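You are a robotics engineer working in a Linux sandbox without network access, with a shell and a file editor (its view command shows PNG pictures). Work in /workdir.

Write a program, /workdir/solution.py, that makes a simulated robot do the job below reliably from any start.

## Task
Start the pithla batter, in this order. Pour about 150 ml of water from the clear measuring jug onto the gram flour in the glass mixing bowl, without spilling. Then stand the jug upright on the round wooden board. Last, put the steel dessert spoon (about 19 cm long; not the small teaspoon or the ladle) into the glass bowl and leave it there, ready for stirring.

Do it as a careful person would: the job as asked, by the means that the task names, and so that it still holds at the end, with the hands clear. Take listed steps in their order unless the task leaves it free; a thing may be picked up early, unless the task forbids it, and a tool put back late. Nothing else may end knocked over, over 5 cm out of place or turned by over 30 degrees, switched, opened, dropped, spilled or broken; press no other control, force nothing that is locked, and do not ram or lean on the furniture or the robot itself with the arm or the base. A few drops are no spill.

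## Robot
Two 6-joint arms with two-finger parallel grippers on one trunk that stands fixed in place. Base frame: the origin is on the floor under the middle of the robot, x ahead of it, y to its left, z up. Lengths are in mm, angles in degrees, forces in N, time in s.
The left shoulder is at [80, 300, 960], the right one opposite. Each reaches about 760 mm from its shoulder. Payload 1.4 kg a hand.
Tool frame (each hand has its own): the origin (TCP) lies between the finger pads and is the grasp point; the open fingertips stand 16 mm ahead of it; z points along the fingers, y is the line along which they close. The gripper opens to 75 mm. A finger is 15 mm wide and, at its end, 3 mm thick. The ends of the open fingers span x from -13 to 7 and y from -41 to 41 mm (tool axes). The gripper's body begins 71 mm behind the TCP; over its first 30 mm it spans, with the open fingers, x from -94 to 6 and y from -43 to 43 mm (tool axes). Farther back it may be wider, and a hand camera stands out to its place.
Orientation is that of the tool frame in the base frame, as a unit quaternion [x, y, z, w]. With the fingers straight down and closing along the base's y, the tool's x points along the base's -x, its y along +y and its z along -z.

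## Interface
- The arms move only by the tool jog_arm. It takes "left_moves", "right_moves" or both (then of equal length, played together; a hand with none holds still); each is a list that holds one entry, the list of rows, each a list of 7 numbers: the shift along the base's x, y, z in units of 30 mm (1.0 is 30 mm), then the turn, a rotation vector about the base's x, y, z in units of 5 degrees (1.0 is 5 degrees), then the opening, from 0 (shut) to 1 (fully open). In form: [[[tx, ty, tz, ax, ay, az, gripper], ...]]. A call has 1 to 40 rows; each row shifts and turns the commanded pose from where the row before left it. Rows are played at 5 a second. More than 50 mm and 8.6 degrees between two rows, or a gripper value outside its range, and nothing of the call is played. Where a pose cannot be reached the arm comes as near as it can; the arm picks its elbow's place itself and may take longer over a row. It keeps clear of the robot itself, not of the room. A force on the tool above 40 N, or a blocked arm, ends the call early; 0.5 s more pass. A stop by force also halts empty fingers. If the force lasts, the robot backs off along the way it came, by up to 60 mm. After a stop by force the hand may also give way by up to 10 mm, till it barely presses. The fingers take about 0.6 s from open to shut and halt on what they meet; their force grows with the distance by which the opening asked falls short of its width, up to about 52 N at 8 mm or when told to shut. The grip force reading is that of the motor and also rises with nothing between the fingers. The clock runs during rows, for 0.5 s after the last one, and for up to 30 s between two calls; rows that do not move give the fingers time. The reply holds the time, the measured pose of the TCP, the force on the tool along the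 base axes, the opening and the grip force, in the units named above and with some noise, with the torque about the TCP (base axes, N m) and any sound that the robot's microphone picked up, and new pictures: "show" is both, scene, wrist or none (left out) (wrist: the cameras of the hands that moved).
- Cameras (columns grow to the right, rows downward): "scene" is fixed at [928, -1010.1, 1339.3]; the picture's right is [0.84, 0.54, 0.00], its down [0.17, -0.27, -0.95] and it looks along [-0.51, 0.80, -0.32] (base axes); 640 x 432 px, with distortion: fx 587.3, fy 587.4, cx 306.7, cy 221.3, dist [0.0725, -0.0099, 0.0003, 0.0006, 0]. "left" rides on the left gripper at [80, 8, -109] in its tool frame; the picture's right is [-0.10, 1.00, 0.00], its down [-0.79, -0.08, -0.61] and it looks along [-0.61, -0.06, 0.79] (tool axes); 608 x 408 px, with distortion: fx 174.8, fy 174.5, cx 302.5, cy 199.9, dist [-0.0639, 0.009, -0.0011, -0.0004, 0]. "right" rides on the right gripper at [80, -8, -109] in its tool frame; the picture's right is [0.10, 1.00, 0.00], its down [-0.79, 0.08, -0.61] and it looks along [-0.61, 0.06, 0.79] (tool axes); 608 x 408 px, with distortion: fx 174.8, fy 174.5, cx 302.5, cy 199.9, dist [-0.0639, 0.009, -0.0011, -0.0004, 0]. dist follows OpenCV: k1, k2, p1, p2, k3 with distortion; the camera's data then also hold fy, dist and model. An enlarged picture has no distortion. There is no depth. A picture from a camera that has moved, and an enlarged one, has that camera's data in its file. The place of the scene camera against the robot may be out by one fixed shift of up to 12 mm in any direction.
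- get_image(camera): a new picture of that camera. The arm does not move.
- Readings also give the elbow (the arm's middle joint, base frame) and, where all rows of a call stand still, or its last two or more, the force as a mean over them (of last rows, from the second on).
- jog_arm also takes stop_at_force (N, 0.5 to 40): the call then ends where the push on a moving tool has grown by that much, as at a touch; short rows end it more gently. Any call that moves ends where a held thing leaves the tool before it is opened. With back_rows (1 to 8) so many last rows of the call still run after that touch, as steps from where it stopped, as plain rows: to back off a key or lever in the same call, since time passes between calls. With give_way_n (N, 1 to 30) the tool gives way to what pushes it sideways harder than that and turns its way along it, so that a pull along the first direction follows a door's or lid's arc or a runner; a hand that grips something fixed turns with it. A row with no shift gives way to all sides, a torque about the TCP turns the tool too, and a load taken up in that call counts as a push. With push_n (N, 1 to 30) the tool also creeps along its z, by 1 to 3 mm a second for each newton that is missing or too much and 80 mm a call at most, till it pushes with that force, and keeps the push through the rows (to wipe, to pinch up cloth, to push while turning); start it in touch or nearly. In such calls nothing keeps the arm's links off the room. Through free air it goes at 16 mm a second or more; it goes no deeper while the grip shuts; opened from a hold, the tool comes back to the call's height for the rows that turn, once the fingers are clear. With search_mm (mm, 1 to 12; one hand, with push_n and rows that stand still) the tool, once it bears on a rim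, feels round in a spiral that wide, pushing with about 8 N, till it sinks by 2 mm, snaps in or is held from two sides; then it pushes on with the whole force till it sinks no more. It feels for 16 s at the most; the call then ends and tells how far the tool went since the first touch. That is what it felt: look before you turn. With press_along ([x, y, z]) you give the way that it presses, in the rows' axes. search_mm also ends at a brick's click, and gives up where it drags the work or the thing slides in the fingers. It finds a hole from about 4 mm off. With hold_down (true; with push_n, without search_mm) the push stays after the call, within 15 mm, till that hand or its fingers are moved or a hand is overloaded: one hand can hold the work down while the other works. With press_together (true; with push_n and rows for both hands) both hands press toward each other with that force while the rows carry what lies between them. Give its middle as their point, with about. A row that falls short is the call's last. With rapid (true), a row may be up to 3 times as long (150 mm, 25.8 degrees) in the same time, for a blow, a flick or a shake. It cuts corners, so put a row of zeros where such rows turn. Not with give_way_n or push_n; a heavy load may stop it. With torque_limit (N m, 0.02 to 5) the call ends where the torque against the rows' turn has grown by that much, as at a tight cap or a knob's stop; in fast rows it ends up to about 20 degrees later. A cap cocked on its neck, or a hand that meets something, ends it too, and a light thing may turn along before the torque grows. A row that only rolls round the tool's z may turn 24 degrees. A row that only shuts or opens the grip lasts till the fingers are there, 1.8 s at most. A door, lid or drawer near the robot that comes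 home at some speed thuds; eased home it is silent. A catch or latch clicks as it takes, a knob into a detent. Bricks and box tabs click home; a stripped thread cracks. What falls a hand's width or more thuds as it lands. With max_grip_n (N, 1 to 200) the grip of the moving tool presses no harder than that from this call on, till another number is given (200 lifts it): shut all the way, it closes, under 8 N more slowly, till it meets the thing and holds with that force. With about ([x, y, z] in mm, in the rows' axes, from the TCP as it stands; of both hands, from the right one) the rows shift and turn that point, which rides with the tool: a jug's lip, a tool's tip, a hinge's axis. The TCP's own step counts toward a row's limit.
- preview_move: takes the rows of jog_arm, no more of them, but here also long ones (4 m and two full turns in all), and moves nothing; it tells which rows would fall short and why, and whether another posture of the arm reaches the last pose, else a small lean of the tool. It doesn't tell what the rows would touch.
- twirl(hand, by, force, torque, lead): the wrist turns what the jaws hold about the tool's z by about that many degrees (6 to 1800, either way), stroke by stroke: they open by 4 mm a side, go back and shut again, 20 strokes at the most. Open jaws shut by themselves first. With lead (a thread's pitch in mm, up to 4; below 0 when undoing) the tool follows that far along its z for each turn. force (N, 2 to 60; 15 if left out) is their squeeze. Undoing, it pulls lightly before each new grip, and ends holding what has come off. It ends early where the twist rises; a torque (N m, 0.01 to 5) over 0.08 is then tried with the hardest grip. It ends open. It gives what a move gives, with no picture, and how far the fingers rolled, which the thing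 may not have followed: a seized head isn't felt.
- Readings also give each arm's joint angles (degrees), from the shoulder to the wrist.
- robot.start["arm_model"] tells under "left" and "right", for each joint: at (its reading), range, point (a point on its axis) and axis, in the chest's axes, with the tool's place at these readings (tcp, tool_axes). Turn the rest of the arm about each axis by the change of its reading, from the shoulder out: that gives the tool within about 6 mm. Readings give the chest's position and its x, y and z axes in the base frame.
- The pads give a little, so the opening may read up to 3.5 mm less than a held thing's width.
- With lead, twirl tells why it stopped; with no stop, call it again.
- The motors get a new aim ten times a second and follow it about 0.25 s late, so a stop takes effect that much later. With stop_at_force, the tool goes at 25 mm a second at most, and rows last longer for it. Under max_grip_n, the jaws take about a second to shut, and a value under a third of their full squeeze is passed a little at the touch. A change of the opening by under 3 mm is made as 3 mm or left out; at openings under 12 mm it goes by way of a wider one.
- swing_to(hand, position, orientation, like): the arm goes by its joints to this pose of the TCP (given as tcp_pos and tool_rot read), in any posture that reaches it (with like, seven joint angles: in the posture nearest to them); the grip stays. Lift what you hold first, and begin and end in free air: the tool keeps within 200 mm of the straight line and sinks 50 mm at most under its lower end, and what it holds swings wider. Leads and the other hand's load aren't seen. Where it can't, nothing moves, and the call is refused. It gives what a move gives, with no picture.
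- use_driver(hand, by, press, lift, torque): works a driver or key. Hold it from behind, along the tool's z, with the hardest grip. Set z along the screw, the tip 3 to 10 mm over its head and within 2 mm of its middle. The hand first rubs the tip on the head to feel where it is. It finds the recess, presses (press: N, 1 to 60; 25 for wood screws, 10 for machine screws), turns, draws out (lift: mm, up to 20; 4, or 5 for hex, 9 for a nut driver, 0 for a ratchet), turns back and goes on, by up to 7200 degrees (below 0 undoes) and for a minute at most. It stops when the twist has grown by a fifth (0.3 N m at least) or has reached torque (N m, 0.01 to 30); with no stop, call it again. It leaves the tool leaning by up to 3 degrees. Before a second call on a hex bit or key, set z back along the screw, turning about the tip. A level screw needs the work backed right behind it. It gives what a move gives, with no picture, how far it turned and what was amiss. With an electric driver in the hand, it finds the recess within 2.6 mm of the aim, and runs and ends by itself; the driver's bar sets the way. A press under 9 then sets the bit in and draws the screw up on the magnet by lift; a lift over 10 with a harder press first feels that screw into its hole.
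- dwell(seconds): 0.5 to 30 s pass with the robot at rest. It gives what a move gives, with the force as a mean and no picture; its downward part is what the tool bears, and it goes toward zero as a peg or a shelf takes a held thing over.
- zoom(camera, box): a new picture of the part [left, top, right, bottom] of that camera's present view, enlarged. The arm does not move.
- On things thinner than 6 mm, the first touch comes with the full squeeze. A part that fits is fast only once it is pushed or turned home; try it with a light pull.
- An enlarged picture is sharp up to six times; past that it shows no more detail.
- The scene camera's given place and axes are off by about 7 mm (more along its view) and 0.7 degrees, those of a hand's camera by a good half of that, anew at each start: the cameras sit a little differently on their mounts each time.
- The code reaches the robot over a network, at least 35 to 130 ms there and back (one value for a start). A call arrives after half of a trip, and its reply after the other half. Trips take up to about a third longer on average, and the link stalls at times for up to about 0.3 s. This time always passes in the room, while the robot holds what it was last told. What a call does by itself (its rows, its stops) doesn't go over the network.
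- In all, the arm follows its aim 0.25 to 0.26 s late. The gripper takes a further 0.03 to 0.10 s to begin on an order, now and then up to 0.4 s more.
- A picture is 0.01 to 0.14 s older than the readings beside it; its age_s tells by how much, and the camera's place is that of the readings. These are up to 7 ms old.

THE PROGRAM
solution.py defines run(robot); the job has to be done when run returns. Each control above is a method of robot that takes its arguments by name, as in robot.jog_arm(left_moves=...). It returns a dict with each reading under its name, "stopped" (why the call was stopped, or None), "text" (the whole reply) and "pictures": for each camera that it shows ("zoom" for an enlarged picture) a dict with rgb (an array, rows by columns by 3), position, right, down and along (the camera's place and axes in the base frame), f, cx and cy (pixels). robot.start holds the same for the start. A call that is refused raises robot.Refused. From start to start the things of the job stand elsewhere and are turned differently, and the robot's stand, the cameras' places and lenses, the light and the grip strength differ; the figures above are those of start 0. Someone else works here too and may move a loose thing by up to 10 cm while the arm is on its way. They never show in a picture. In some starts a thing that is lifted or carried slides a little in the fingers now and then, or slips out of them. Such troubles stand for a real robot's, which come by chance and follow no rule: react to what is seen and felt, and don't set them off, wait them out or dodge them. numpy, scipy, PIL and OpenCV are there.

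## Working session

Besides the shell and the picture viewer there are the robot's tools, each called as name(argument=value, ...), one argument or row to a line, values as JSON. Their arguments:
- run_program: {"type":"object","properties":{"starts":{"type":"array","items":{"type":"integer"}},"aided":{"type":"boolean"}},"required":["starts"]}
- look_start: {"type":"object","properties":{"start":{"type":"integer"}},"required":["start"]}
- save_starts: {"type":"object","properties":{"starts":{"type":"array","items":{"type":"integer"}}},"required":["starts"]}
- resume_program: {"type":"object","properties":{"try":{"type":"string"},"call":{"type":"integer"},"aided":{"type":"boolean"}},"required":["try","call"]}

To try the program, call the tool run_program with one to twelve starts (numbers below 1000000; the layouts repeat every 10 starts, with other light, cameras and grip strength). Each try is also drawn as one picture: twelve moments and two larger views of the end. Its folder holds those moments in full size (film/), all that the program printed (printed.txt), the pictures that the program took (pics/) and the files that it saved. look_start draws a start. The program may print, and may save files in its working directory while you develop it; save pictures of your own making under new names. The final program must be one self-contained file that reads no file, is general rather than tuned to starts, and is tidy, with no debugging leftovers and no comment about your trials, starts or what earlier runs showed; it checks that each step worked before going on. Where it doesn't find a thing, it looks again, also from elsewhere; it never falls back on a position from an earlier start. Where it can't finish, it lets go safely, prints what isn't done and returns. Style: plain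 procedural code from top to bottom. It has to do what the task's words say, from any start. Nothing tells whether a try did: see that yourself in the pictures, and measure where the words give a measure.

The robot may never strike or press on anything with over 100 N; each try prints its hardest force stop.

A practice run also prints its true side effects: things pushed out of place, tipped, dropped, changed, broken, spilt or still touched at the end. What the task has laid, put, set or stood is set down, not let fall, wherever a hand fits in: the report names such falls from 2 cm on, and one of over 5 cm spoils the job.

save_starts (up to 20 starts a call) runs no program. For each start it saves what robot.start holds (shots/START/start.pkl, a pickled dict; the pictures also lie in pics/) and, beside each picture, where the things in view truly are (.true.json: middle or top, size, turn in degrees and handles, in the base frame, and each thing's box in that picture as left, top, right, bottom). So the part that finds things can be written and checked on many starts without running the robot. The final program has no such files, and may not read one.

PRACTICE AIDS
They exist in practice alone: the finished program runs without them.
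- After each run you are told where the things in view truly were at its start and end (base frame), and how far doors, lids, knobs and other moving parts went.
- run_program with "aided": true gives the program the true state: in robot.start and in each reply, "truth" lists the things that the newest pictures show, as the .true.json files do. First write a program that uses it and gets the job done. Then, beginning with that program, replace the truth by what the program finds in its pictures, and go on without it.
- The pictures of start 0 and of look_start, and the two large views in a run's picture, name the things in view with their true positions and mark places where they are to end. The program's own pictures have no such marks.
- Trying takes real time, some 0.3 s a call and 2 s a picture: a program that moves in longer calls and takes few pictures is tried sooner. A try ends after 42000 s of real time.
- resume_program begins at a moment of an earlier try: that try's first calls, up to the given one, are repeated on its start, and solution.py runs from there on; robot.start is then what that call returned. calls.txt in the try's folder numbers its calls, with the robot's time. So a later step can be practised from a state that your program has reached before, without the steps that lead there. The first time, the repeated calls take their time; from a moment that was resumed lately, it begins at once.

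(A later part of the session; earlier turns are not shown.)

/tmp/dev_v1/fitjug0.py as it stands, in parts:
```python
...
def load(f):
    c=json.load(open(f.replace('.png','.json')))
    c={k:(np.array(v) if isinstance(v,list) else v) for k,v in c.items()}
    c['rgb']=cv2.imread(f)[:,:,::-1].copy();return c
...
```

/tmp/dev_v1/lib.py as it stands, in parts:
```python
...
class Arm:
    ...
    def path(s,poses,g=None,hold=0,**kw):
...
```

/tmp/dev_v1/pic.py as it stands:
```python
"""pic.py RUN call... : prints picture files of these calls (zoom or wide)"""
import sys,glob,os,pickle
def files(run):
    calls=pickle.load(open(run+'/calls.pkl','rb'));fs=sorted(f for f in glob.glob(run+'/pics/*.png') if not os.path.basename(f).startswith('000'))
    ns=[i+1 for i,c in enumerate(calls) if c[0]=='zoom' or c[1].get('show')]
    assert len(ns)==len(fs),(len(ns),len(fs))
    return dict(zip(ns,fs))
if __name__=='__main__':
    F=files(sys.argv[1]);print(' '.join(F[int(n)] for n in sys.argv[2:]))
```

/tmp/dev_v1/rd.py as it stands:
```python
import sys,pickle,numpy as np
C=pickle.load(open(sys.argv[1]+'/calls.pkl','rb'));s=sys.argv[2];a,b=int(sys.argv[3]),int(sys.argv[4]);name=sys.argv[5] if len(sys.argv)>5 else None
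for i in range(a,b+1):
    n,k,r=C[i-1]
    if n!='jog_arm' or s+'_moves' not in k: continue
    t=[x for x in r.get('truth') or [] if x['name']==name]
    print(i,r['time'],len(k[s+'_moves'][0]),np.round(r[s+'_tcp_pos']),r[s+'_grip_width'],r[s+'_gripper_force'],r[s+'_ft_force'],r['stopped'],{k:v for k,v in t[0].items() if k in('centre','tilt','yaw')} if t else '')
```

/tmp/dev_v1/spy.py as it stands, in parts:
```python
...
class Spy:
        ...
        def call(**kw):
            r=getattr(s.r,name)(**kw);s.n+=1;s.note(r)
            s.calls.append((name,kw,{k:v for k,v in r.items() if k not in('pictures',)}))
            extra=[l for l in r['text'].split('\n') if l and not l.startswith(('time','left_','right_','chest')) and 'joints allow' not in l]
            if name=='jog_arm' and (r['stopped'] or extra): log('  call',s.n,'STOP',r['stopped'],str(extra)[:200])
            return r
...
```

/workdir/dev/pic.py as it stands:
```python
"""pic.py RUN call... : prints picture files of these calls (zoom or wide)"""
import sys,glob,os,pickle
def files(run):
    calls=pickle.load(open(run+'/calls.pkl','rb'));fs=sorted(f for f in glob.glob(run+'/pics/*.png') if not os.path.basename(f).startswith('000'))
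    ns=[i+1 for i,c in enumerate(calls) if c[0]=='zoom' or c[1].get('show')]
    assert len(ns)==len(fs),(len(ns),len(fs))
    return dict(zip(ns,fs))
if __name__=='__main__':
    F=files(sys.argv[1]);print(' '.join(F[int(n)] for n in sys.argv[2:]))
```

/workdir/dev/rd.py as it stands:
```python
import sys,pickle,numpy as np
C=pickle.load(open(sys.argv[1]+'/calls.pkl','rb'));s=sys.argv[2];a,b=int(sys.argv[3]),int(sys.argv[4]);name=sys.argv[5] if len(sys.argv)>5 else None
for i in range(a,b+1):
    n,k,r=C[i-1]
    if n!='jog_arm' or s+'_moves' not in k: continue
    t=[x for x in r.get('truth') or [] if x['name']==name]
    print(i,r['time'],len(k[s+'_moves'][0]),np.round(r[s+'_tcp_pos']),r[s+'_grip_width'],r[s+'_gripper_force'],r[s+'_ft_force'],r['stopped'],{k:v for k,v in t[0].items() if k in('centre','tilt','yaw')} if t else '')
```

```bash
cd /workdir; cut -c1-170 runs/013_start4/log.txt | grep -v "^   water"
```

```text
  call 2 STOP None ['right hand out of reach, approached as far as the arm can: row 8 (row 8: joint 4 at its end (1 is at the shoulder); short by 8.0 mm and 0.0 degrees)'
  call 5 STOP None ['left hand out of reach, approached as far as the arm can: row 8 (row 8: joint 4 at its end (1 is at the shoulder); short by 6.0 mm and 0.0 degrees)']
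  8  12.3 spot r board 0.84 0.85 (462,-501,852)0 d(1,1)0
 10  14.1 spot l bowl 0.60 0.77 (452,84,855)0 d(-3,-8)0
 12  15.9 spot r jug 0.62 0.70 lead1.64 (453,-158,854)-176 d(3,-1)-1
 12  15.9 PICK right a-106 az -10 room 44
 15  20.6 see_jug 0.49 (451,-156,852)-175 d(2,1)0
 19  24.2 see_jug 0.56 (452,-155,852)-174 d(2,2)1
 22  29.1 grip 7.2
 25  31.7 held 0.50 tilt 1.4 (3) read 5.4 w6.5 G r57 a-106 z121 az169 p43 tip [ 506. -154. 1003.] dc [1. 2. 4.]
 31  43.5 held 0.42 tilt 0.9 (2) read 2.8 w6.5 G r57 a-106 z121 az169 p43 tip [ 447.  -46. 1086.] dc [-3. -0.  2.]
 33  44.8 spot l board 0.94 0.94 (462,-514,851)0 d(1,-12)0
 35  46.0 spot l bowl 0.66 0.75 (452,84,855)0 d(-3,-8)0
 38  49.2 spot l board 0.96 0.94 (462,-515,850)-0 d(1,-13)0
 38  49.2 SET right [ 455. -116.  850.] -84
 40  50.4 held 0.39 tilt 0.5 (2) read 2.8 w6.5 G r57 a-106 z121 az169 p43 tip [ 442.  -46. 1022.] dc [-3.  0.  2.]
 53  61.5 touch True from 992 to 972 thing z 853 [ 4.6 -1.1  4.9] w6.5
 59  70.0 spot r board 0.80 0.78 (463,-501,852)-0 d(2,1)0
 61  71.7 spot l bowl 0.59 0.79 (452,84,852)0 d(-3,-8)0
 63  73.9 spot r jug 0.68 0.72 lead2.25 (461,-115,854)-88 d(-0,1)-2
 65  76.4 spot r bowl 0.64 0.71 (454,86,855)0 d(-1,-6)0
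 65  76.4 PICK right a-38 az -38 room 37
 68  80.3 see_jug 0.63 (462,-113,852)-85 d(1,2)1
 71  82.7 see_jug 0.75 (462,-114,852)-85 d(1,2)1
 74  87.5 grip 6.8
 77  89.9 held 0.78 tilt 4.7 (5) read 4.3 w5.7 G r52 a-36 z126 az52 p44 tip [441. -47. 996.] dc [2. 2. 3.]
 82  95.3 held 0.76 tilt 2.9 (3) read 5.3 w5.7 G r52 a-36 z126 az52 p44 tip [ 455.  -41. 1081.] dc [3. 1. 3.]
 85  98.0 held 0.77 tilt 3.2 (3) read 5.3 w5.7 G r52 a-36 z126 az52 p44 tip [ 455.  -41. 1081.] dc [3. 1. 3.]
 88 100.7 held 0.77 tilt 3.1 (3) read 5.3 w5.3 G r52 a-36 z126 az52 p44 tip [ 455.  -41. 1081.] dc [3. 1. 3.]
 88 100.7 WATER 430
 90 102.1 spot l bowl 0.64 0.76 (451,85,854)0 d(-4,-7)0
 96 113.0 held 0.71 tilt 50.8 (51) read 44.5 w4.6 G r52 a-37 z133 az53 p46 tip [ 477.   78. 1001.] dc [ 0. -1. -1.]
103 118.7 spot l bowl 0.66 0.77 (452,84,854)0 d(-3,-8)0
109 123.9 creep goal 48.83 read 48.85 tilt 55.0 w4.6
111 124.7 held 0.45 tilt 55.1 (55) read 48.9 w4.6 G r52 a-37 z133 az53 p46 tip [464.  81. 995.] dc [ 1. -1. -2.]
115 128.6 creep goal 51.07 read 51.06 tilt 57.2 w4.6
117 129.4 held 0.47 tilt 57.2 (57) read 51.1 w4.6 G r52 a-37 z133 az53 p46 tip [465.  80. 994.] dc [ 1. -1. -2.]
120 132.4 creep goal 52.29 read 52.67 tilt 58.9 w4.6
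123 143.8 TIPPED left 430 missing 150 None -> 52.62 [132.7   4.6]
126 146.0 held 0.65 tilt 4.5 (4) read 4.1 w4.6 G r53 a-38 z131 az53 p46 tip [ 465.  -37. 1103.] dc [4. 0. 2.]
129 148.8 held 0.68 tilt 4.6 (4) read 4.0 w4.6 G r53 a-38 z131 az53 p46 tip [ 465.  -37. 1103.] dc [4. 0. 2.]
132 151.6 held 0.67 tilt 4.4 (4) read 4.1 w4.6 G r53 a-38 z131 az53 p46 tip [ 465.  -37. 1104.] dc [5. 1. 2.]
132 151.6 WATER 313
134 153.1 spot l bowl 0.62 0.75 (452,84,854)0 d(-3,-8)0
140 163.7 held 0.66 tilt 54.6 (55) read 48.3 w4.6 G r52 a-37 z132 az53 p46 tip [462.  78. 993.] dc [ 0. -1. -1.]
143 166.0 spot l bowl 0.65 0.77 (451,85,855)0 d(-4,-7)0
150 172.1 creep goal 53.96 read 54.27 tilt 60.7 w4.6
153 183.6 TIPPED left 313 missing 33 52.62 -> 54.18 [132.3   4.6]
156 185.8 held 0.69 tilt 4.3 (4) read 4.8 w4.6 G r52 a-38 z131 az53 p47 tip [ 463.  -37. 1101.] dc [3. 1. 2.]
159 188.5 held 0.69 tilt 4.3 (4) read 4.8 w4.6 G r53 a-37 z131 az53 p47 tip [ 463.  -37. 1100.] dc [3. 1. 2.]
162 191.4 held 0.69 tilt 4.3 (4) read 4.8 w4.6 G r53 a-37 z131 az53 p47 tip [ 463.  -37. 1101.] dc [3. 1. 2.]
162 191.4 WATER 270
165 199.5 held 0.70 tilt 1.1 (1) read 7.6 w4.6 G r54 a-38 z131 az53 p46 tip [ 511. -448. 1117.] dc [ 8. -1.  2.]
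167 200.9 spot l board 0.97 0.97 (463,-514,849)0 d(2,-12)0
169 202.3 spot l bowl 0.61 0.74 (452,84,855)0 d(-3,-8)0
172 205.6 spot l board 0.89 0.76 (461,-512,851)-0 d(0,-10)0
172 205.6 SET right [ 463. -501.  872.] -132
174 207.0 held 0.72 tilt 1.5 (1) read 7.7 w4.6 G r55 a-36 z131 az55 p47 tip [ 512. -449. 1041.] dc [10. -0.  2.]
186 217.3 touch True from 1023 to 1005 thing z 875 [3.1 0.  4.8] w4.6
193 225.1 spot r board 0.77 0.70 0.72 0.69 0.14 0.66 None
197 229.4 spot l board 0.63 0.48 0.49 0.49 0.31 0.29 None
202 236.6 spot r board 0.72 0.64 0.25 0.54 0.29 0.23 None
208 245.7 spot l board 0.26 0.20 0.26 0.24 0.28 0.30 None
214 254.6 spot r board 0.39 0.39 0.19 0.24 0.19 0.16 None
220 262.2 spot l board 0.67 0.69 0.39 0.67 0.33 0.34 None
224 269.0 spot r board 0.82 0.81 (459,-502,848)0 d(-2,-0)0
227 272.4 spot l bowl 0.66 0.76 (453,84,857)0 d(-2,-8)0
229 275.0 spot r jug 0.66 0.74 lead2.32 (455,-501,877)-128 d(3,1)2
231 277.9 spot l bowl 0.65 0.75 (453,84,856)0 d(-2,-8)0
235 285.7 SPOON_IS_IN False [0.23, 0.21, 0.25, 0.19, 0.16, 0.18]
237 286.7 spot l spoon 0.92 0.90 (471,262,853)-1 d(1,-11)-0
237 286.7 PICK spoon left [-82.   0.  18.] [0.57, 0.0, -0.82] room 35
240 290.5 see_spoon 0.76 (479,261,853)-1 d(9,-12)-0 slope -0 w33.4
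241 290.5 MOVED spoon [407.0, 274.0, 859.0] [444.0, 204.0, 859.0]
244 294.5 see_spoon 0.11 (480,259,856)-1 d(-27,56)0 slope -0 w33.4
244 294.5 PRINT Trying again, because the spoon was not where it was expected.
249 300.5 spot l bowl 0.68 0.72 (453,84,856)0 d(-2,-8)0
253 308.2 SPOON_IS_IN False [0.2, 0.2, 0.18, 0.18, 0.18, 0.24]
255 309.2 spot l spoon 0.88 0.89 (507,191,854)-1 d(0,-12)0
255 309.2 PICK spoon left [-64.   4.  17.] [0.42, -0.19, -0.89] room 52
258 313.6 see_spoon 0.68 (509,189,855)-1 d(2,-14)-0 slope -0 w33.4
260 317.0 PRINT Trying again, because the left hand was held back.
265 322.8 spot l bowl 0.71 0.72 (446,86,858)0 d(-3,-7)0
269 330.0 SPOON_IS_IN False [0.24, 0.22, 0.18, 0.18, 0.2, 0.12]
271 331.0 spot l spoon 0.88 0.86 (507,191,853)-1 d(0,-12)0
271 331.0 PICK spoon left [-64.   4.  17.] [0.42, -0.19, -0.89] room 52
274 335.5 see_spoon 0.67 (511,189,854)-1 d(4,-14)-0 slope -0 w33.4
276 338.9 PRINT Trying again, because the left hand was held back.
281 344.7 spot l bowl 0.72 0.70 (441,84,858)0 d(-2,-10)0
285 352.4 SPOON_IS_IN False [0.19, 0.21, 0.17, 0.24, 0.19, 0.19]
287 353.4 spot l spoon 0.88 0.87 (508,192,854)-1 d(1,-11)0
287 353.4 PICK spoon left [-82.   4.  17.] [0.57, -0.17, -0.8] room 41
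290 357.8 see_spoon 0.77 (519,184,852)-3 d(12,-19)-2 slope -0 w33.4
299 366.4 see_spoon 0.64 (521,190,849)-1 d(14,-13)0 slope -0 w33.4
300 366.4 MOVED bowl [439.0, 106.0, 894.0] [434.0, 116.0, 892.0]
300 367.8 PRINT Trying again, because the left hand was held back.
305 373.8 spot l bowl 0.76 0.74 (433,107,856)0 d(-2,-9)0
309 381.1 SPOON_IS_IN False [0.22, 0.14, 0.28, 0.22, 0.15, 0.19]
311 382.0 spot l spoon 0.89 0.85 (508,192,854)-1 d(1,-11)0
311 382.0 PICK spoon left [-82.   7.  16.] [0.42, -0.37, -0.83] room 50
314 386.5 see_spoon 0.89 (503,191,852)-1 d(-4,-12)-0 slope -0 w33.4
321 392.9 see_spoon 0.61 (503,192,853)-1 d(-4,-11)-0 slope -0 w33.4
328 399.3 touch True from 878 to 873  [-1.5  1.9 12.6] w33.4
330 401.7 grip 10.6
335 408.3 see_spoon 0.25 (447,122,973)18 d(-59,-86)23 slope 16 w10.3
340 410.5 spot r bowl 0.26 0.22 0.25 0.24 0.15 0.30 None
353 424.2 touch False from 952 to 922 thing z 855 [ 0.2 -1.3 -4.3] w10.3
358 434.1 LAID bearing 15 cost 0.4 {'centre': [443.0, 213.0, 859.0], 'yaw': -5.0, 'tilt': 14}
360 434.9 spot l bowl 0.65 0.70 (412,30,855)0 d(-2,-7)0
364 442.9 SPOON_IS_IN False [0.26, 0.32, 0.21, 0.18, 0.19, 0.23]
366 443.8 spot l spoon 0.88 0.83 (507,198,851)-4 d(1,-9)1
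366 443.8 PICK spoon left [-64.   0.  18.] [0.57, 0.0, -0.82] room 49
369 448.1 see_spoon 0.51 (507,196,850)-3 d(1,-11)2 slope -0 w34.2
373 452.2 see_spoon 0.51 (514,193,848)-4 d(9,-14)1 slope -0 w34.2
381 459.4 touch True from 878 to 869  [-1.7  0.6  9.9] w34.2
383 461.8 grip 5.3
388 469.2 see_spoon 0.38 (434,33,991)16 d(12,-12)3 slope -2 w5.3
391 471.3 spot r bowl 0.73 0.69 (412,32,855)0 d(-2,-5)0
407 486.3 touch True from 932 to 904 thing z 854 [ 5.8 -4.2  7.5] w5.3
  call 411 STOP None ['left hand out of reach, approached as far as the arm can: row 8 (row 8: joint 4 at its end (1 is at the shoulder); short by 24.0 mm and 0.0 degrees
412 496.5 LAID bearing 15 cost 0.1 {'centre': [382.0, 28.0, 907.0], 'yaw': 15.0, 'tilt': 34}
412 496.5 PRINT Not done: the spoon was not seen in the bowl.
```

View /workdir/runs/013_start4/film.png

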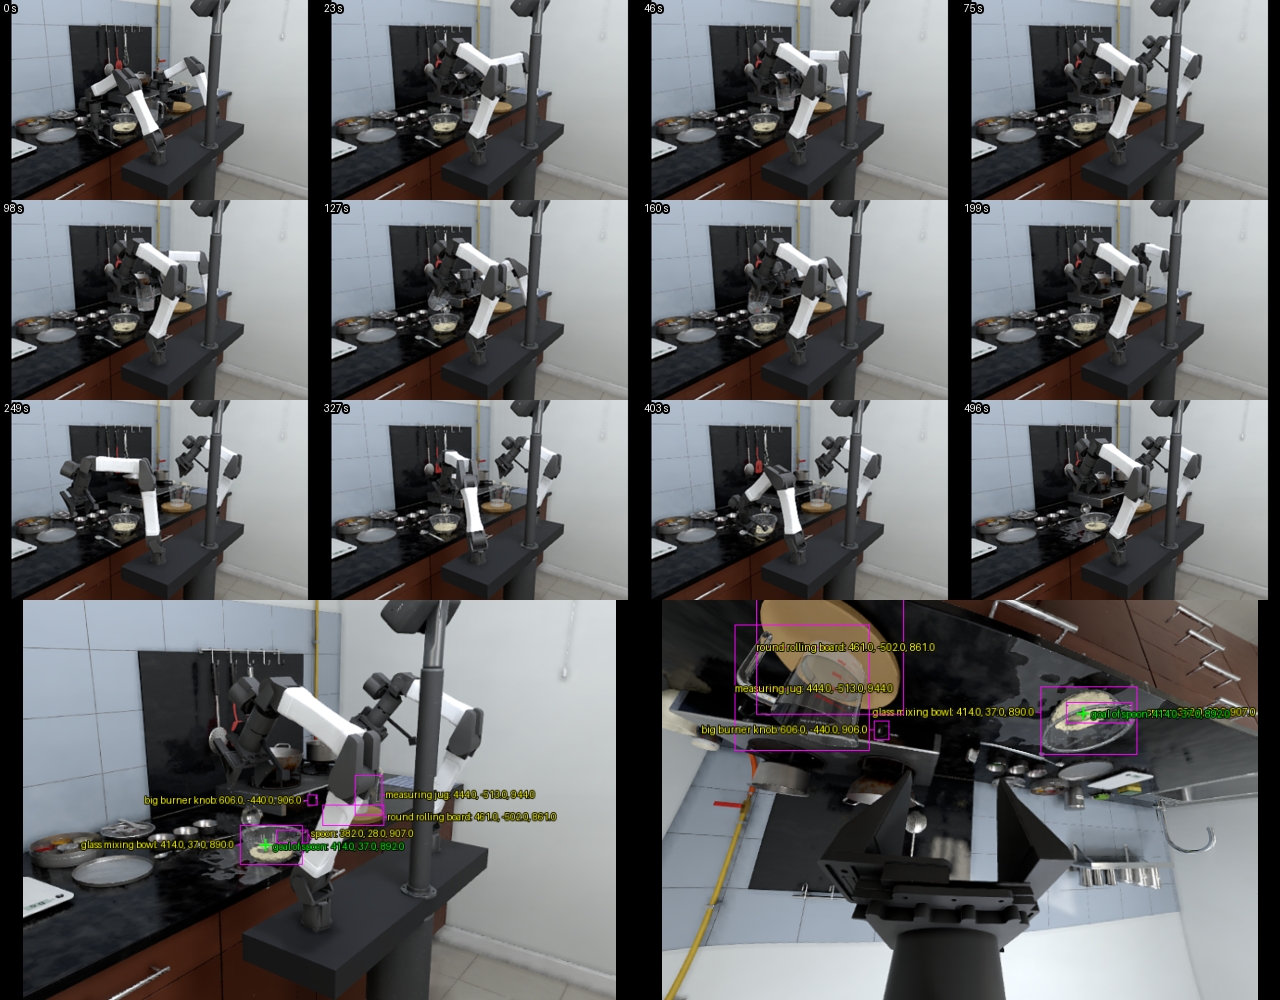

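```bash
cd /workdir && for s in 1 2; do echo == $s; cut -c1-150 runs/013_start$s/log.txt | grep -v "^   water\|STOP None" | grep -v "held 0.[5-9].* tilt [0-9]\.[0-9] "; done
```

```text
== 1
  8  12.3 spot r board 1.00 0.99 (605,-312,851)0 d(3,13)0
 10  13.9 spot l bowl 0.66 0.72 (569,205,858)-0 d(-1,4)0
 12  15.8 spot r jug 0.64 0.79 lead2.48 (583,12,852)-76 d(4,14)-0
 14  18.1 spot l bowl 0.67 0.76 (570,205,857)0 d(0,4)0
 14  18.1 PICK left a-38 az -26 room 22
 17  22.9 see_jug 0.63 (582,5,856)-76 d(4,7)0
 23  28.3 see_jug 0.72 (583,6,857)-76 d(4,8)0
 27  34.3 grip 6.6
 41  48.8 WATER 311
 45  50.1 spot r bowl 0.44 0.47 0.42 0.47 0.27 0.19 (570,211,854)0 d(0,10)0
 51  59.6 held 0.61 tilt 54.2 (53) read 50.5 w5.5 G r56 a-35 z119 az52 p46 tip [578. 194. 990.] dc [-1. 12.  5.]
 53  61.0 spot r bowl 0.45 0.65 (570,212,852)0 d(0,11)0
 59  66.4 creep goal 56.81 read 56.67 tilt 60.6 w5.5
 61  67.2 held 0.56 tilt 60.2 (59) read 56.6 w5.5 G r55 a-37 z119 az50 p46 tip [577. 191. 988.] dc [-1. 12.  2.]
 64  70.3 creep goal 59.09 read 59.22 tilt 63.0 w5.5
 66  71.1 held 0.55 tilt 63.1 (62) read 59.2 w5.5 G r56 a-37 z119 az50 p46 tip [579. 190. 992.] dc [-1. 13.  1.]
 67  72.6 creep goal 60.13 read 60.35 tilt 64.3 w5.5
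 70  82.7 TIPPED left 311 missing 150 None -> 60.28 [118.7   5.5]
 79  91.0 WATER 215
 83  92.5 spot r bowl 0.42 0.55 0.41 0.53 0.35 0.29 (569,209,854)0 d(-1,8)0
 89 102.1 held 0.45 tilt 58.8 (60) read 55.0 w4.3 G r56 a-39 z125 az52 p46 tip [573. 193. 987.] dc [-2. 14. -0.]
 91 103.7 spot r bowl 0.46 0.64 (580,230,843)-0 d(10,29)0
 94 106.9 creep goal 57.54 read 57.82 tilt 61.9 w4.3
 96 107.7 held 0.46 tilt 61.9 (63) read 57.8 w4.3 G r56 a-39 z125 az52 p46 tip [574. 192. 989.] dc [-2. 13. -2.]
 99 110.9 creep goal 59.07 read 59.06 tilt 63.2 w4.3
101 111.8 held 0.51 tilt 61.4 (64) read 59.1 w4.3 G r61 a-68 z130 az38 p42 tip [575. 183. 998.] dc [15.  9. -1.]
104 115.0 creep goal 61.59 read 61.44 tilt 63.9 w4.3
107 125.5 TIPPED left 215 missing 54 60.28 -> 61.43 [130.5   4.3]
110 127.7 held 0.49 tilt 1.7 (8) read 0.5 w4.3 G r62 a-56 z130 az49 p42 tip [ 552.   78. 1103.] dc [12.  3. -2.]
116 133.9 WATER 152
121 139.2 spot r board 1.00 0.99 (605,-312,852)0 d(3,13)0
123 140.6 spot r bowl 0.47 0.60 (570,208,855)0 d(-0,7)0
126 144.4 spot r board 0.99 0.99 (605,-312,852)0 d(3,13)0
126 144.4 SET left [582.  21. 850.] -108
137 153.9 touch True from 993 to 983 thing z 858 [ 5.4 -4.3  5.4] w4.3
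143 162.6 spot r board 0.99 0.99 (605,-312,852)0 d(3,13)0
145 164.7 spot l bowl 0.64 0.70 (570,205,858)0 d(-0,4)0
147 167.3 spot r jug 0.47 0.65 lead1.84 (586,28,852)-108 d(5,15)1
147 167.3 PICK right a-106 az 58 room 19
150 174.0 see_jug 0.52 (572,25,853)-108 d(-8,12)1
155 178.7 see_jug 0.51 (570,23,854)-108 d(-10,10)1
159 184.8 grip 7.4
162 187.4 held 0.46 tilt 4.5 (5) read 5.1 w7.3 G r55 a-106 z123 az166 p40 tip [ 586.   85. 1005.] dc [-6.  6.  5.]
171 201.9 spot l board 0.99 0.99 (608,-321,854)0 d(6,4)0
173 203.3 spot l bowl 0.62 0.70 (570,206,858)0 d(-0,5)0
176 206.7 spot l board 0.78 0.76 (609,-323,853)0 d(7,2)0
176 206.7 SET right [ 605. -312.  872.] 180
188 217.5 touch True from 1011 to 996 thing z 875 [8.4 1.9 4.3] w6.6
193 224.6 spot r board 0.96 0.87 (606,-312,851)-0 d(4,13)0
195 226.7 spot l bowl 0.63 0.71 (570,206,858)0 d(0,5)0
197 229.3 spot r jug 0.69 0.69 lead1.26 (609,-313,876)-180 d(6,13)1
199 232.1 spot l bowl 0.64 0.69 (569,206,857)0 d(-1,5)0
203 238.6 SPOON_IS_IN True [0.41, 0.48, 0.59, 0.46, 0.57, 0.43]
205 239.6 spot l spoon 0.79 0.88 (632,358,857)-45 d(3,3)1
205 239.6 PICK spoon left [-82.  -4.  17.] [0.57, 0.17, -0.8] room 32
208 244.8 see_spoon 0.81 (631,356,856)-45 d(1,-0)1 slope -1 w33.3
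209 244.8 MOVED spoon [586.0, 401.0, 859.0] [608.0, 452.0, 859.0]
210 247.0 MOVED spoon [608.0, 452.0, 859.0] [616.0, 469.0, 859.0]
213 249.4 see_spoon 0.07 (623,352,856)-47 d(-37,-72)-1 slope -1 w33.3
213 249.4 PRINT Trying again, because the spoon was not where it was expected.
218 256.5 spot l bowl 0.70 0.65 (570,205,857)0 d(-0,4)0
222 262.5 SPOON_IS_IN True [0.51, 0.49, 0.51, 0.56, 0.57, 0.35]
222 262.5 PRINT Done: 159 ml are poured, the jug stands on the board and the spoon is in the bowl.
== 2
  8  11.9 spot r board 0.99 0.99 (527,-371,848)0 d(5,1)0
 10  13.4 spot l bowl 0.64 0.77 (491,156,856)0 d(-3,5)0
 12  15.2 spot r jug 0.56 0.68 lead0.57 (481,-74,850)32 d(4,-1)-0
 12  15.2 PICK right a-53 az 67 room 27
 15  19.9 see_jug 0.55 (474,-73,847)34 d(-3,-1)2
 19  23.4 see_jug 0.68 (474,-74,847)32 d(-3,-2)0
 22  28.0 grip 7.4
 34  45.1 spot l board 0.71 0.74 (525,-371,851)0 d(3,1)0
 36  46.3 spot l bowl 0.64 0.78 (493,155,854)0 d(-1,4)0
 41  49.5 spot l board 0.62 0.61 0.58 0.59 0.37 0.60 (524,-371,851)0 d(2,1)0
 41  49.5 SET right [ 498. -133.  850.] -72
 57  63.1 touch True from 992 to 970 thing z 851 [4.3 3.8 3.7] w6.5
 63  70.8 spot r board 0.99 0.99 (527,-371,849)-0 d(5,1)0
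 65  72.3 spot l bowl 0.65 0.76 (491,156,855)0 d(-3,5)0
 67  74.1 spot r jug 0.68 0.77 lead2.72 (496,-125,851)-72 d(4,1)-2
 69  76.8 spot r bowl 0.58 0.68 (495,146,852)0 d(1,-5)0
 69  76.8 PICK right a-38 az -22 room 44
 72  80.1 see_jug 0.63 (501,-131,850)-71 d(8,-5)-1
 75  82.5 see_jug 0.75 (497,-136,844)-70 d(4,-10)-0
 78  87.5 grip 7.9
  call 82 STOP stopped in row 7 (right hand): the held thing left the tool; the commanded pose is now the measured one ['stopped in row 7 (right hand)
 82  93.2 PRINT Trying again, because the jug slipped out of the fingers.
 86  97.8 spot r board 0.99 0.99 (527,-371,849)-0 d(5,1)0
 88  99.8 spot l bowl 0.64 0.78 (491,155,855)0 d(-3,4)0
 90 102.2 spot r jug 0.60 0.79 lead2.14 (476,-156,851)-56 d(3,1)-1
 92 105.2 spot r bowl 0.58 0.70 (495,146,851)0 d(1,-5)0
 92 105.2 PICK right a-38 az -6 room 50
 95 108.2 see_jug 0.63 (481,-158,848)-56 d(9,-1)-1
 98 110.9 see_jug 0.72 (480,-157,848)-54 d(7,0)1
100 115.0 grip 8.9
114 129.6 WATER 373
116 131.1 spot l bowl 0.64 0.76 (491,156,855)0 d(-3,5)0
122 141.7 held 0.63 tilt 51.9 (52) read 47.8 w7.0 G r53 a-34 z119 az52 p45 tip [506. 137. 993.] dc [14. -6. -4.]
125 144.1 spot l bowl 0.69 0.77 (492,155,855)0 d(-2,4)0
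132 150.2 creep goal 53.66 read 53.73 tilt 57.6 w7.0
134 151.0 held 0.63 tilt 57.5 (58) read 53.7 w7.0 G r53 a-34 z119 az52 p45 tip [ 504.  134. 1002.] dc [17. -4. -4.]
138 155.2 creep goal 56.01 read 55.93 tilt 59.8 w7.0
140 156.0 held 0.60 tilt 61.7 (60) read 55.9 w7.0 G r52 a-35 z119 az51 p45 tip [ 501.  138. 1008.] dc [17.  4. -0.]
140 156.0 creep goal 55.55 read 55.93 tilt 61.7 w7.0
143 168.7 TIPPED left 373 missing 150 None -> 55.97 [119.1   7. ]
152 176.8 WATER 283
154 178.5 spot l bowl 0.62 0.73 (491,156,855)0 d(-3,5)0
160 188.9 held 0.62 tilt 55.1 (55) read 50.5 w6.7 G r53 a-33 z119 az53 p45 tip [503. 141. 998.] dc [16. -6. -3.]
165 193.0 spot l bowl 0.62 0.68 (492,155,855)0 d(-2,4)0
172 199.3 creep goal 58.44 read 58.07 tilt 62.4 w5.5
175 211.3 TIPPED left 283 missing 61 55.97 -> 58.07 [119.4   6.7]
184 219.3 WATER 226
190 227.5 spot l board 0.98 0.98 (524,-369,851)0 d(2,3)0
192 228.8 spot l bowl 0.61 0.72 (491,156,856)0 d(-3,5)0
195 232.2 spot l board 0.90 0.84 (525,-372,852)0 d(3,0)0
195 232.2 SET right [ 527. -371.  872.] -108
212 246.6 touch True from 1011 to 988 thing z 867 [4.1 0.4 3.4] w4.8
217 253.5 spot r board 0.92 0.85 (527,-371,846)0 d(5,1)0
219 255.7 spot l bowl 0.62 0.71 (491,155,856)0 d(-3,4)0
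221 258.4 spot r jug 0.63 0.68 lead1.86 (528,-370,871)-108 d(7,2)1
223 261.1 spot l bowl 0.65 0.70 (491,155,856)0 d(-3,4)0
227 268.1 SPOON_IS_IN False [0.3, 0.24, 0.29, 0.25, 0.22, 0.24]
229 269.1 spot l spoon 0.91 0.93 (457,412,850)-128 d(2,4)1
229 269.1 PICK spoon left [-64.   0.  18.] [-0.42, 0.0, -0.91] room 36
232 274.4 see_spoon 0.81 (452,412,849)-130 d(-2,4)-1 slope -0 w34.1
236 278.1 see_spoon 0.87 (452,411,849)-129 d(-3,3)-0 slope 0 w34.1
248 288.6 touch True from 881 to 865  [4.1 0.6 7.1] w33.8
250 291.0 grip 7.2
255 299.6 see_spoon 0.52 (470,156,962)178 d(14,-2)-1 slope 28 w7.2
258 301.9 spot r bowl 0.50 0.62 (496,145,850)0 d(2,-6)0
273 316.6 touch True from 932 to 916 thing z 863 [-2.1 -0.1  5.3] w7.0
278 325.9 LAID bearing 180 cost 1.9 {'centre': [529.0, 152.0, 907.0], 'yaw': 180.0, 'tilt': 34}
280 326.6 spot l bowl 0.58 0.66 (492,155,855)0 d(-2,4)0
284 333.7 SPOON_IS_IN True [0.62, 0.63, 0.6, 0.61, 0.63, 0.49]
284 333.7 PRINT Done: 146 ml are poured, the jug stands on the board and the spoon is in the bowl.
```

```bash
cd /workdir && python3 dev/rd.py runs/013_start2 right 77 83 "measuring jug"; python3 dev/rd.py runs/013_start1 left 26 116 "measuring jug" | cut -c1-170 | awk 'NR%2==0'; cat dev/mont.py; python3 dev/mont.py a.png 3 x0.7 $(python3 dev/pic.py runs/013_start1 41 51 89 101 110 116 203 222) $(python3 dev/pic.py runs/013_start2 284) 2>&1 | tail -3
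```

```text
77 85.8 1 [ 482. -190.  962.] 37.4 0.0 [-0.6, -0.6, 0.4] None {'centre': [497.0, -139.0, 922.0], 'yaw': -70.0, 'tilt': 0}
78 87.5 4 [ 483. -188.  962.] 7.9 57.2 [-1.7, -1.4, -0.8] None {'centre': [496.0, -142.0, 923.0], 'yaw': -70.0, 'tilt': 1}
79 89.4 6 [ 465. -194.  971.] 7.9 56.9 [-6.1, -4.5, -7.6] None {'centre': [474.0, -152.0, 927.0], 'yaw': -70.0, 'tilt': 6}
80 90.2 1 [ 465. -194.  971.] 7.9 57.3 [-2.3, -2.3, -6.7] None {'centre': [474.0, -152.0, 927.0], 'yaw': -70.0, 'tilt': 6}
82 93.2 7 [ 495. -184. 1078.] 0.0 43.5 [-0.8, -0.1, 0.8] stopped in row 7 (right hand): the held thing left the tool; the commanded pose is now the measured one {'centre': [480.0, -168.0, 922.0], 'yaw': -55.0, 'tilt': 0}
83 94.8 4 [ 495. -184. 1078.] 34.1 0.1 [-0.2, 0.6, 0.4] None {'centre': [480.0, -168.0, 922.0], 'yaw': -55.0, 'tilt': 0}
27 34.3 4 [559. -46. 977.] 6.6 51.0 [-5.7, 4.1, -0.3] None {'centre': [582.0, -13.0, 923.0], 'yaw': -75.0, 'tilt': 0}
29 37.0 1 [548. -41. 980.] 5.5 51.0 [-6.9, 4.9, -6.9] None {'centre': [570.0, -9.0, 924.0], 'yaw': -77.0, 'tilt': 2}
32 41.0 2 [ 470.  -48. 1076.] 5.5 50.7 [1.3, -0.7, -3.9] None {'centre': [494.0, -15.0, 1020.0], 'yaw': -77.0, 'tilt': 1}
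34 43.2 1 [ 470.  -48. 1076.] 5.5 51.1 [5.5, -2.9, -1.9] None {'centre': [494.0, -15.0, 1020.0], 'yaw': -77.0, 'tilt': 1}
37 46.0 1 [ 470.  -48. 1076.] 5.5 50.9 [4.8, -5.1, -1.6] None {'centre': [494.0, -15.0, 1020.0], 'yaw': -77.0, 'tilt': 1}
40 48.8 1 [ 470.  -48. 1076.] 5.5 50.6 [3.9, -3.7, -1.9] None {'centre': [494.0, -15.0, 1020.0], 'yaw': -77.0, 'tilt': 1}
47 56.1 6 [ 603.   59. 1078.] 5.5 50.3 [6.4, -2.5, -3.1] None {'centre': [635.0, 56.0, 1014.0], 'yaw': -63.0, 'tilt': 40}
49 58.8 3 [ 584.   98. 1070.] 5.5 51.0 [6.7, -2.4, -3.7] None {'centre': [623.0, 84.0, 1012.0], 'yaw': -64.0, 'tilt': 53}
54 62.3 1 [ 584.   99. 1072.] 5.5 50.8 [5.4, -1.4, -3.9] None {'centre': [623.0, 83.0, 1016.0], 'yaw': -64.0, 'tilt': 55}
56 63.9 1 [ 582.  101. 1076.] 5.5 50.9 [2.9, -1.3, -3.1] None {'centre': [623.0, 83.0, 1021.0], 'yaw': -64.0, 'tilt': 58}
58 65.6 1 [ 581.  102. 1076.] 5.5 50.9 [2.7, -1.5, -3.9] None {'centre': [623.0, 83.0, 1022.0], 'yaw': -64.0, 'tilt': 59}
60 67.2 1 [ 582.  104. 1077.] 5.5 50.5 [3.4, -1.1, -2.9] None {'centre': [624.0, 85.0, 1024.0], 'yaw': -64.0, 'tilt': 59}
63 69.5 1 [ 581.  106. 1082.] 5.5 50.8 [4.8, -1.6, -4.8] None {'centre': [624.0, 85.0, 1030.0], 'yaw': -65.0, 'tilt': 62}
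65 71.1 1 [ 581.  106. 1083.] 5.5 50.6 [2.2, -0.8, -2.8] None {'centre': [624.0, 85.0, 1033.0], 'yaw': -65.0, 'tilt': 62}
68 76.8 18 [ 580.  107. 1086.] 5.5 50.8 [1.0, 0.1, -2.0] None {'centre': [625.0, 86.0, 1037.0], 'yaw': -66.0, 'tilt': 63}
70 82.7 12 [ 471.  -48. 1091.] 4.8 50.6 [-1.3, 2.8, -5.6] None {'centre': [499.0, -19.0, 1031.0], 'yaw': -82.0, 'tilt': 2}
72 84.9 1 [ 471.  -48. 1092.] 4.8 50.7 [-5.3, 4.7, -8.2] None {'centre': [500.0, -19.0, 1032.0], 'yaw': -82.0, 'tilt': 2}
75 88.0 1 [ 471.  -48. 1092.] 4.8 51.2 [-3.7, 4.5, -8.2] None {'centre': [500.0, -19.0, 1032.0], 'yaw': -82.0, 'tilt': 2}
78 91.0 1 [ 471.  -48. 1092.] 4.8 51.1 [-4.1, 3.5, -8.0] None {'centre': [500.0, -19.0, 1032.0], 'yaw': -82.0, 'tilt': 2}
85 98.5 6 [ 583.   67. 1082.] 4.3 51.2 [11.3, -3.6, -0.7] None {'centre': [622.0, 57.0, 1018.0], 'yaw': -71.0, 'tilt': 44}
87 101.3 4 [ 566.  106. 1077.] 4.3 51.0 [5.8, -0.8, -2.2] None {'centre': [612.0, 81.0, 1023.0], 'yaw': -73.0, 'tilt': 60}
92 105.1 1 [ 566.  108. 1078.] 4.3 51.0 [2.8, -1.0, -2.6] None {'centre': [612.0, 82.0, 1026.0], 'yaw': -73.0, 'tilt': 61}
94 106.9 1 [ 564.  109. 1082.] 4.3 51.1 [0.8, -0.3, -6.0] None {'centre': [612.0, 82.0, 1032.0], 'yaw': -75.0, 'tilt': 63}
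97 109.3 1 [ 565.  110. 1083.] 4.3 51.0 [1.2, -0.7, -2.6] None {'centre': [612.0, 82.0, 1032.0], 'yaw': -75.0, 'tilt': 63}
99 110.9 1 [ 564.  112. 1086.] 4.3 50.9 [0.7, -1.9, -1.3] None {'centre': [613.0, 83.0, 1036.0], 'yaw': -76.0, 'tilt': 64}
102 113.3 1 [ 563.  114. 1087.] 4.3 50.9 [0.7, -0.5, -0.6] None {'centre': [612.0, 85.0, 1039.0], 'yaw': -77.0, 'tilt': 66}
104 115.0 1 [ 563.  114. 1088.] 4.3 51.2 [1.0, -0.2, 0.5] None {'centre': [612.0, 86.0, 1041.0], 'yaw': -77.0, 'tilt': 67}
106 122.2 12 [ 555.   54. 1084.] 4.3 50.8 [-6.4, 1.3, -5.5] None {'centre': [603.0, 44.0, 1028.0], 'yaw': -94.0, 'tilt': 41}
108 126.9 4 [ 499.  -30. 1094.] 4.3 50.9 [-4.6, 4.5, -6.8] None {'centre': [540.0, -11.0, 1036.0], 'yaw': -97.0, 'tilt': 8}
111 129.9 4 [ 499.  -30. 1094.] 4.3 51.3 [-4.5, 3.7, -7.4] None {'centre': [540.0, -11.0, 1036.0], 'yaw': -97.0, 'tilt': 8}
114 132.9 4 [ 499.  -30. 1094.] 4.3 51.1 [-4.7, 4.4, -7.1] None {'centre': [540.0, -11.0, 1037.0], 'yaw': -97.0, 'tilt': 8}
import sys
from PIL import Image, ImageDraw
out=sys.argv[1];cols=int(sys.argv[2]);fs=sys.argv[3:]
sc=1.0
if fs[0].startswith('x'): sc=float(fs[0][1:]);fs=fs[1:]
ims=[Image.open(f).convert('RGB') for f in fs]
ims=[i.resize((int(i.width*sc),int(i.height*sc)),Image.LANCZOS) if sc!=1 else i for i in ims]
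w=max(i.width for i in ims);h=max(i.height for i in ims)
M=Image.new('RGB',(w*cols,h*((len(ims)+cols-1)//cols)))
for k,(i,f) in enumerate(zip(ims,fs)):
    ImageDraw.Draw(i).text((2,2),'/'.join(f.split('/')[-3:]).replace('/pics','')[-34:],fill=(255,255,0))
    M.paste(i,(w*(k%cols),h*(k//cols)))
M.save('/workdir/pics/'+out)
  File "/workdir/dev/mont.py", line 8, in <module>
    w=max(i.width for i in ims);h=max(i.height for i in ims)
ValueError: max() iterable argument is emptyTraceback (most recent call last):
  File "/workdir/dev/pic.py", line 9, in <module>
    F=files(sys.argv[1]);print(' '.join(F[int(n)] for n in sys.argv[2:]))
                               ~~~~~~~~^^^^^^^^^^^^^^^^^^^^^^^^^^^^^^^^^
  File "/workdir/dev/pic.py", line 9, in <genexpr>
    F=files(sys.argv[1]);print(' '.join(F[int(n)] for n in sys.argv[2:]))
                                        ~^^^^^^^^
KeyError: 203
Traceback (most recent call last):
  File "/workdir/dev/pic.py", line 9, in <module>
    F=files(sys.argv[1]);print(' '.join(F[int(n)] for n in sys.argv[2:]))
                               ~~~~~~~~^^^^^^^^^^^^^^^^^^^^^^^^^^^^^^^^^
  File "/workdir/dev/pic.py", line 9, in <genexpr>
    F=files(sys.argv[1]);print(' '.join(F[int(n)] for n in sys.argv[2:]))
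                                        ~^^^^^^^^
KeyError: 284
```

```bash
cd /workdir && cat > dev/pic.py <<'EOF'
"""pic.py RUN call... : prints picture files of these calls (or the last picture before)"""
import sys,glob,os,pickle
def files(run):
    calls=pickle.load(open(run+'/calls.pkl','rb'));fs=sorted(f for f in glob.glob(run+'/pics/*.png') if not os.path.basename(f).startswith('000'))
    ns=[i+1 for i,c in enumerate(calls) if c[0]=='zoom' or c[1].get('show')]
    assert len(ns)==len(fs),(len(ns),len(fs))
    return dict(zip(ns,fs))
if __name__=='__main__':
    F=files(sys.argv[1]);print(' '.join(F[max(k for k in F if k<=int(n))] for n in sys.argv[2:]))
EOF
python3 dev/mont.py a.png 3 x0.7 $(python3 dev/pic.py runs/013_start1 41 51 89 101 110 116 203 222) $(python3 dev/pic.py runs/013_start2 284) 2>&1 | tail -3
```

```text
(no output)
```

View /workdir/pics/a.png

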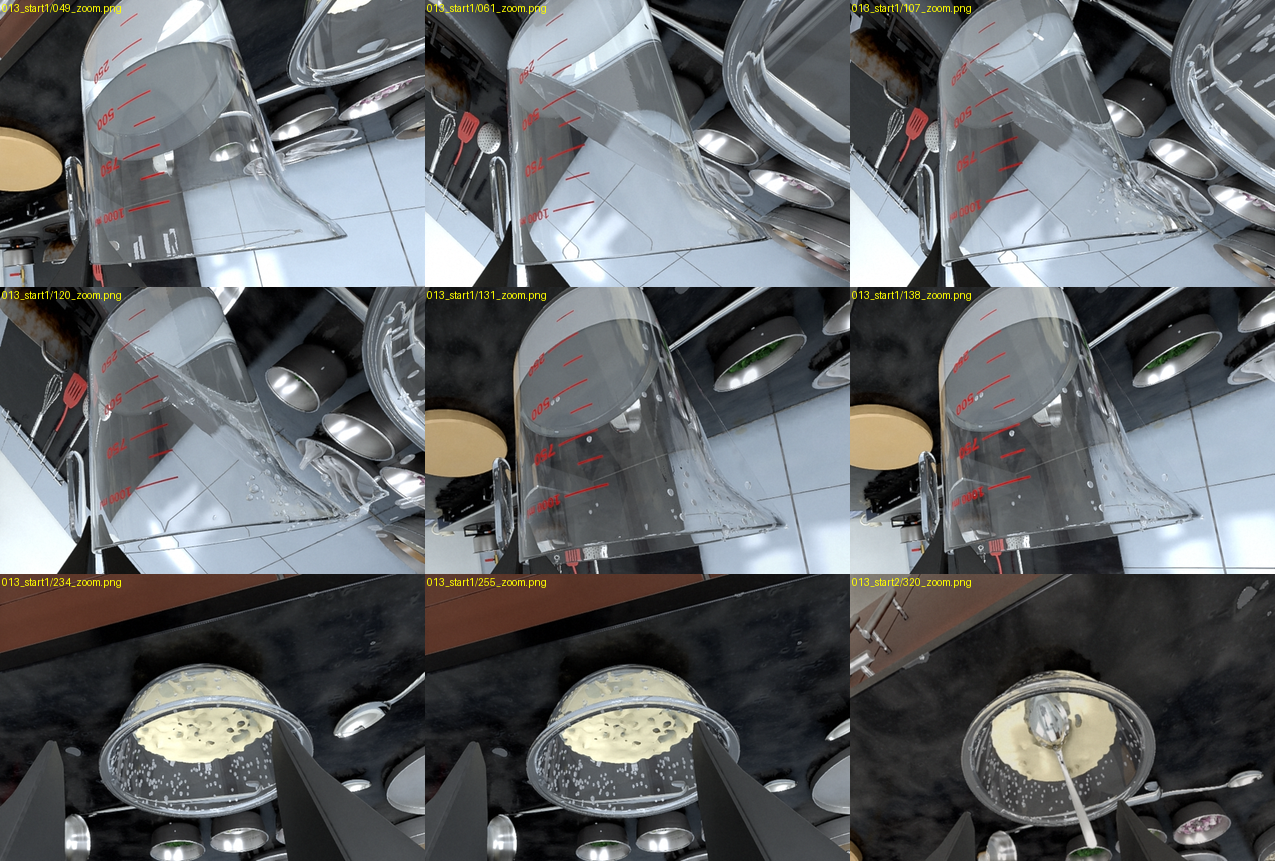

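```bash
cd /workdir && cat dev/tv.py dev/t_gw.py; cat dev/manh.py | sed -n 1,25p
```

```text
from main import *
from ds import *
import time,pickle,os
np.set_printoptions(precision=1,suppress=True,linewidth=190)
def views(d):
    c=d['wide'];w,H=room_turn(c);cam=shift(c['position'])@turn(np.degrees(w));cam[:3,:3]=cam[:3,:3]@np.stack([c['right'],c['down'],c['along']],1)
    return [make_view(z,cam) for z in d['zooms']],make_view(c,cam)
def draw(v,outs):
    im=v['rgb'].copy()
    for o,pose in outs:
        for p in project(v,place_outline(v,o,pose)[0]): cv2.circle(im,(int(round(p[0]*8)),int(round(p[1]*8))),9,(0,255,0),-1,cv2.LINE_AA,3)
    return im[::-1,::-1]
def T(d,name):
    t=d['truth'][name];p=shift([*t['centre'][:2],COUNTER])@about('z',t['yaw'])
    return p@shift([-13.5,0,0]) if 'jug' in name else p
import sys,pickle,glob,re
for run in sorted(glob.glob(sys.argv[1])):
    C=pickle.load(open(run+'/calls.pkl','rb'));s='';prev=None
    for l in open(run+'/log.txt'):
        w=l.split()
        if 'PICK' in l and 'spoon' not in l: side=w[3];s+='\n   ';prev=None
        if ' held ' in l:
            cur=(C[int(w[0])-2][2][side+'_grip_width'],int(re.search(r' z(\d+)',l).group(1)))
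            if prev is None or abs(cur[0]-prev[0])>0.15 or abs(cur[1]-prev[1])>3: s+=' %.1f:%d'%cur;prev=cur
    print(run[-7:],s.replace('\n   ',' |'))
import json,cv2,numpy as np,glob,sys
from lib import *
def load(f):
    c=json.load(open(f.replace('.png','.json')))
    c={k:(np.array(v) if isinstance(v,list) else v) for k,v in c.items()}
    c['rgb']=cv2.imread(f)[:,:,::-1].copy();return c
def axes(c): return np.stack([c['right'],c['down'],c['along']],1)
def room_turn(c,draw=None):
    K=np.array([[c['f'],0,c['cx']],[0,c['fy'],c['cy']],[0,0,1]])
    F=260.;W,H=1100,720
    N=np.array([[F,0,W/2],[0,F,H/2],[0,0,1]])
    mx,my=cv2.initUndistortRectifyMap(K,np.array(c['dist'],float),None,N,(W,H),cv2.CV_32FC1)
    g=cv2.cvtColor(c['rgb'],cv2.COLOR_RGB2GRAY).astype(np.float32)
    g=np.clip(255*(g/np.percentile(g,98))**0.7,0,255).astype(np.uint8)
    u=cv2.remap(g,mx,my,cv2.INTER_CUBIC,borderMode=cv2.BORDER_REPLICATE)
    seg=cv2.createLineSegmentDetector(cv2.LSD_REFINE_STD,0.8,0.6,1.0).detect(u)[0][:,0]
    a=np.c_[(seg[:,:2]-[W/2,H/2])/F,np.ones(len(seg))];b=np.c_[(seg[:,2:]-[W/2,H/2])/F,np.ones(len(seg))]
    ln=np.linalg.norm(a-b,axis=1)*F;m=(a+b)/2
    mi=((seg[:,:2]+seg[:,2:])/2).astype(int).clip(0,[W-1,H-1]);sx=mx[mi[:,1],mi[:,0]];sy=my[mi[:,1],mi[:,0]]
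    h,w=g.shape
    hand=(m[:,1]>-0.25)&(np.abs(m[:,0]-0.03)<np.minimum(0.95,0.42+(m[:,1]+0.25)*1.0))
    ok=(ln>18)&~hand&(sx>3)&(sx<w-4)&(sy>3)&(sy<h-4)
    a,b,ln,m,seg=a[ok],b[ok],ln[ok],m[ok],seg[ok]
    A=axes(c);n=np.cross(a,b);n/=np.linalg.norm(n,axis=1)[:,None];n=n@A.T;m=m/np.linalg.norm(m,axis=1)[:,None]@A.T
    sig=np.radians(0.25)+0.6/ln
```

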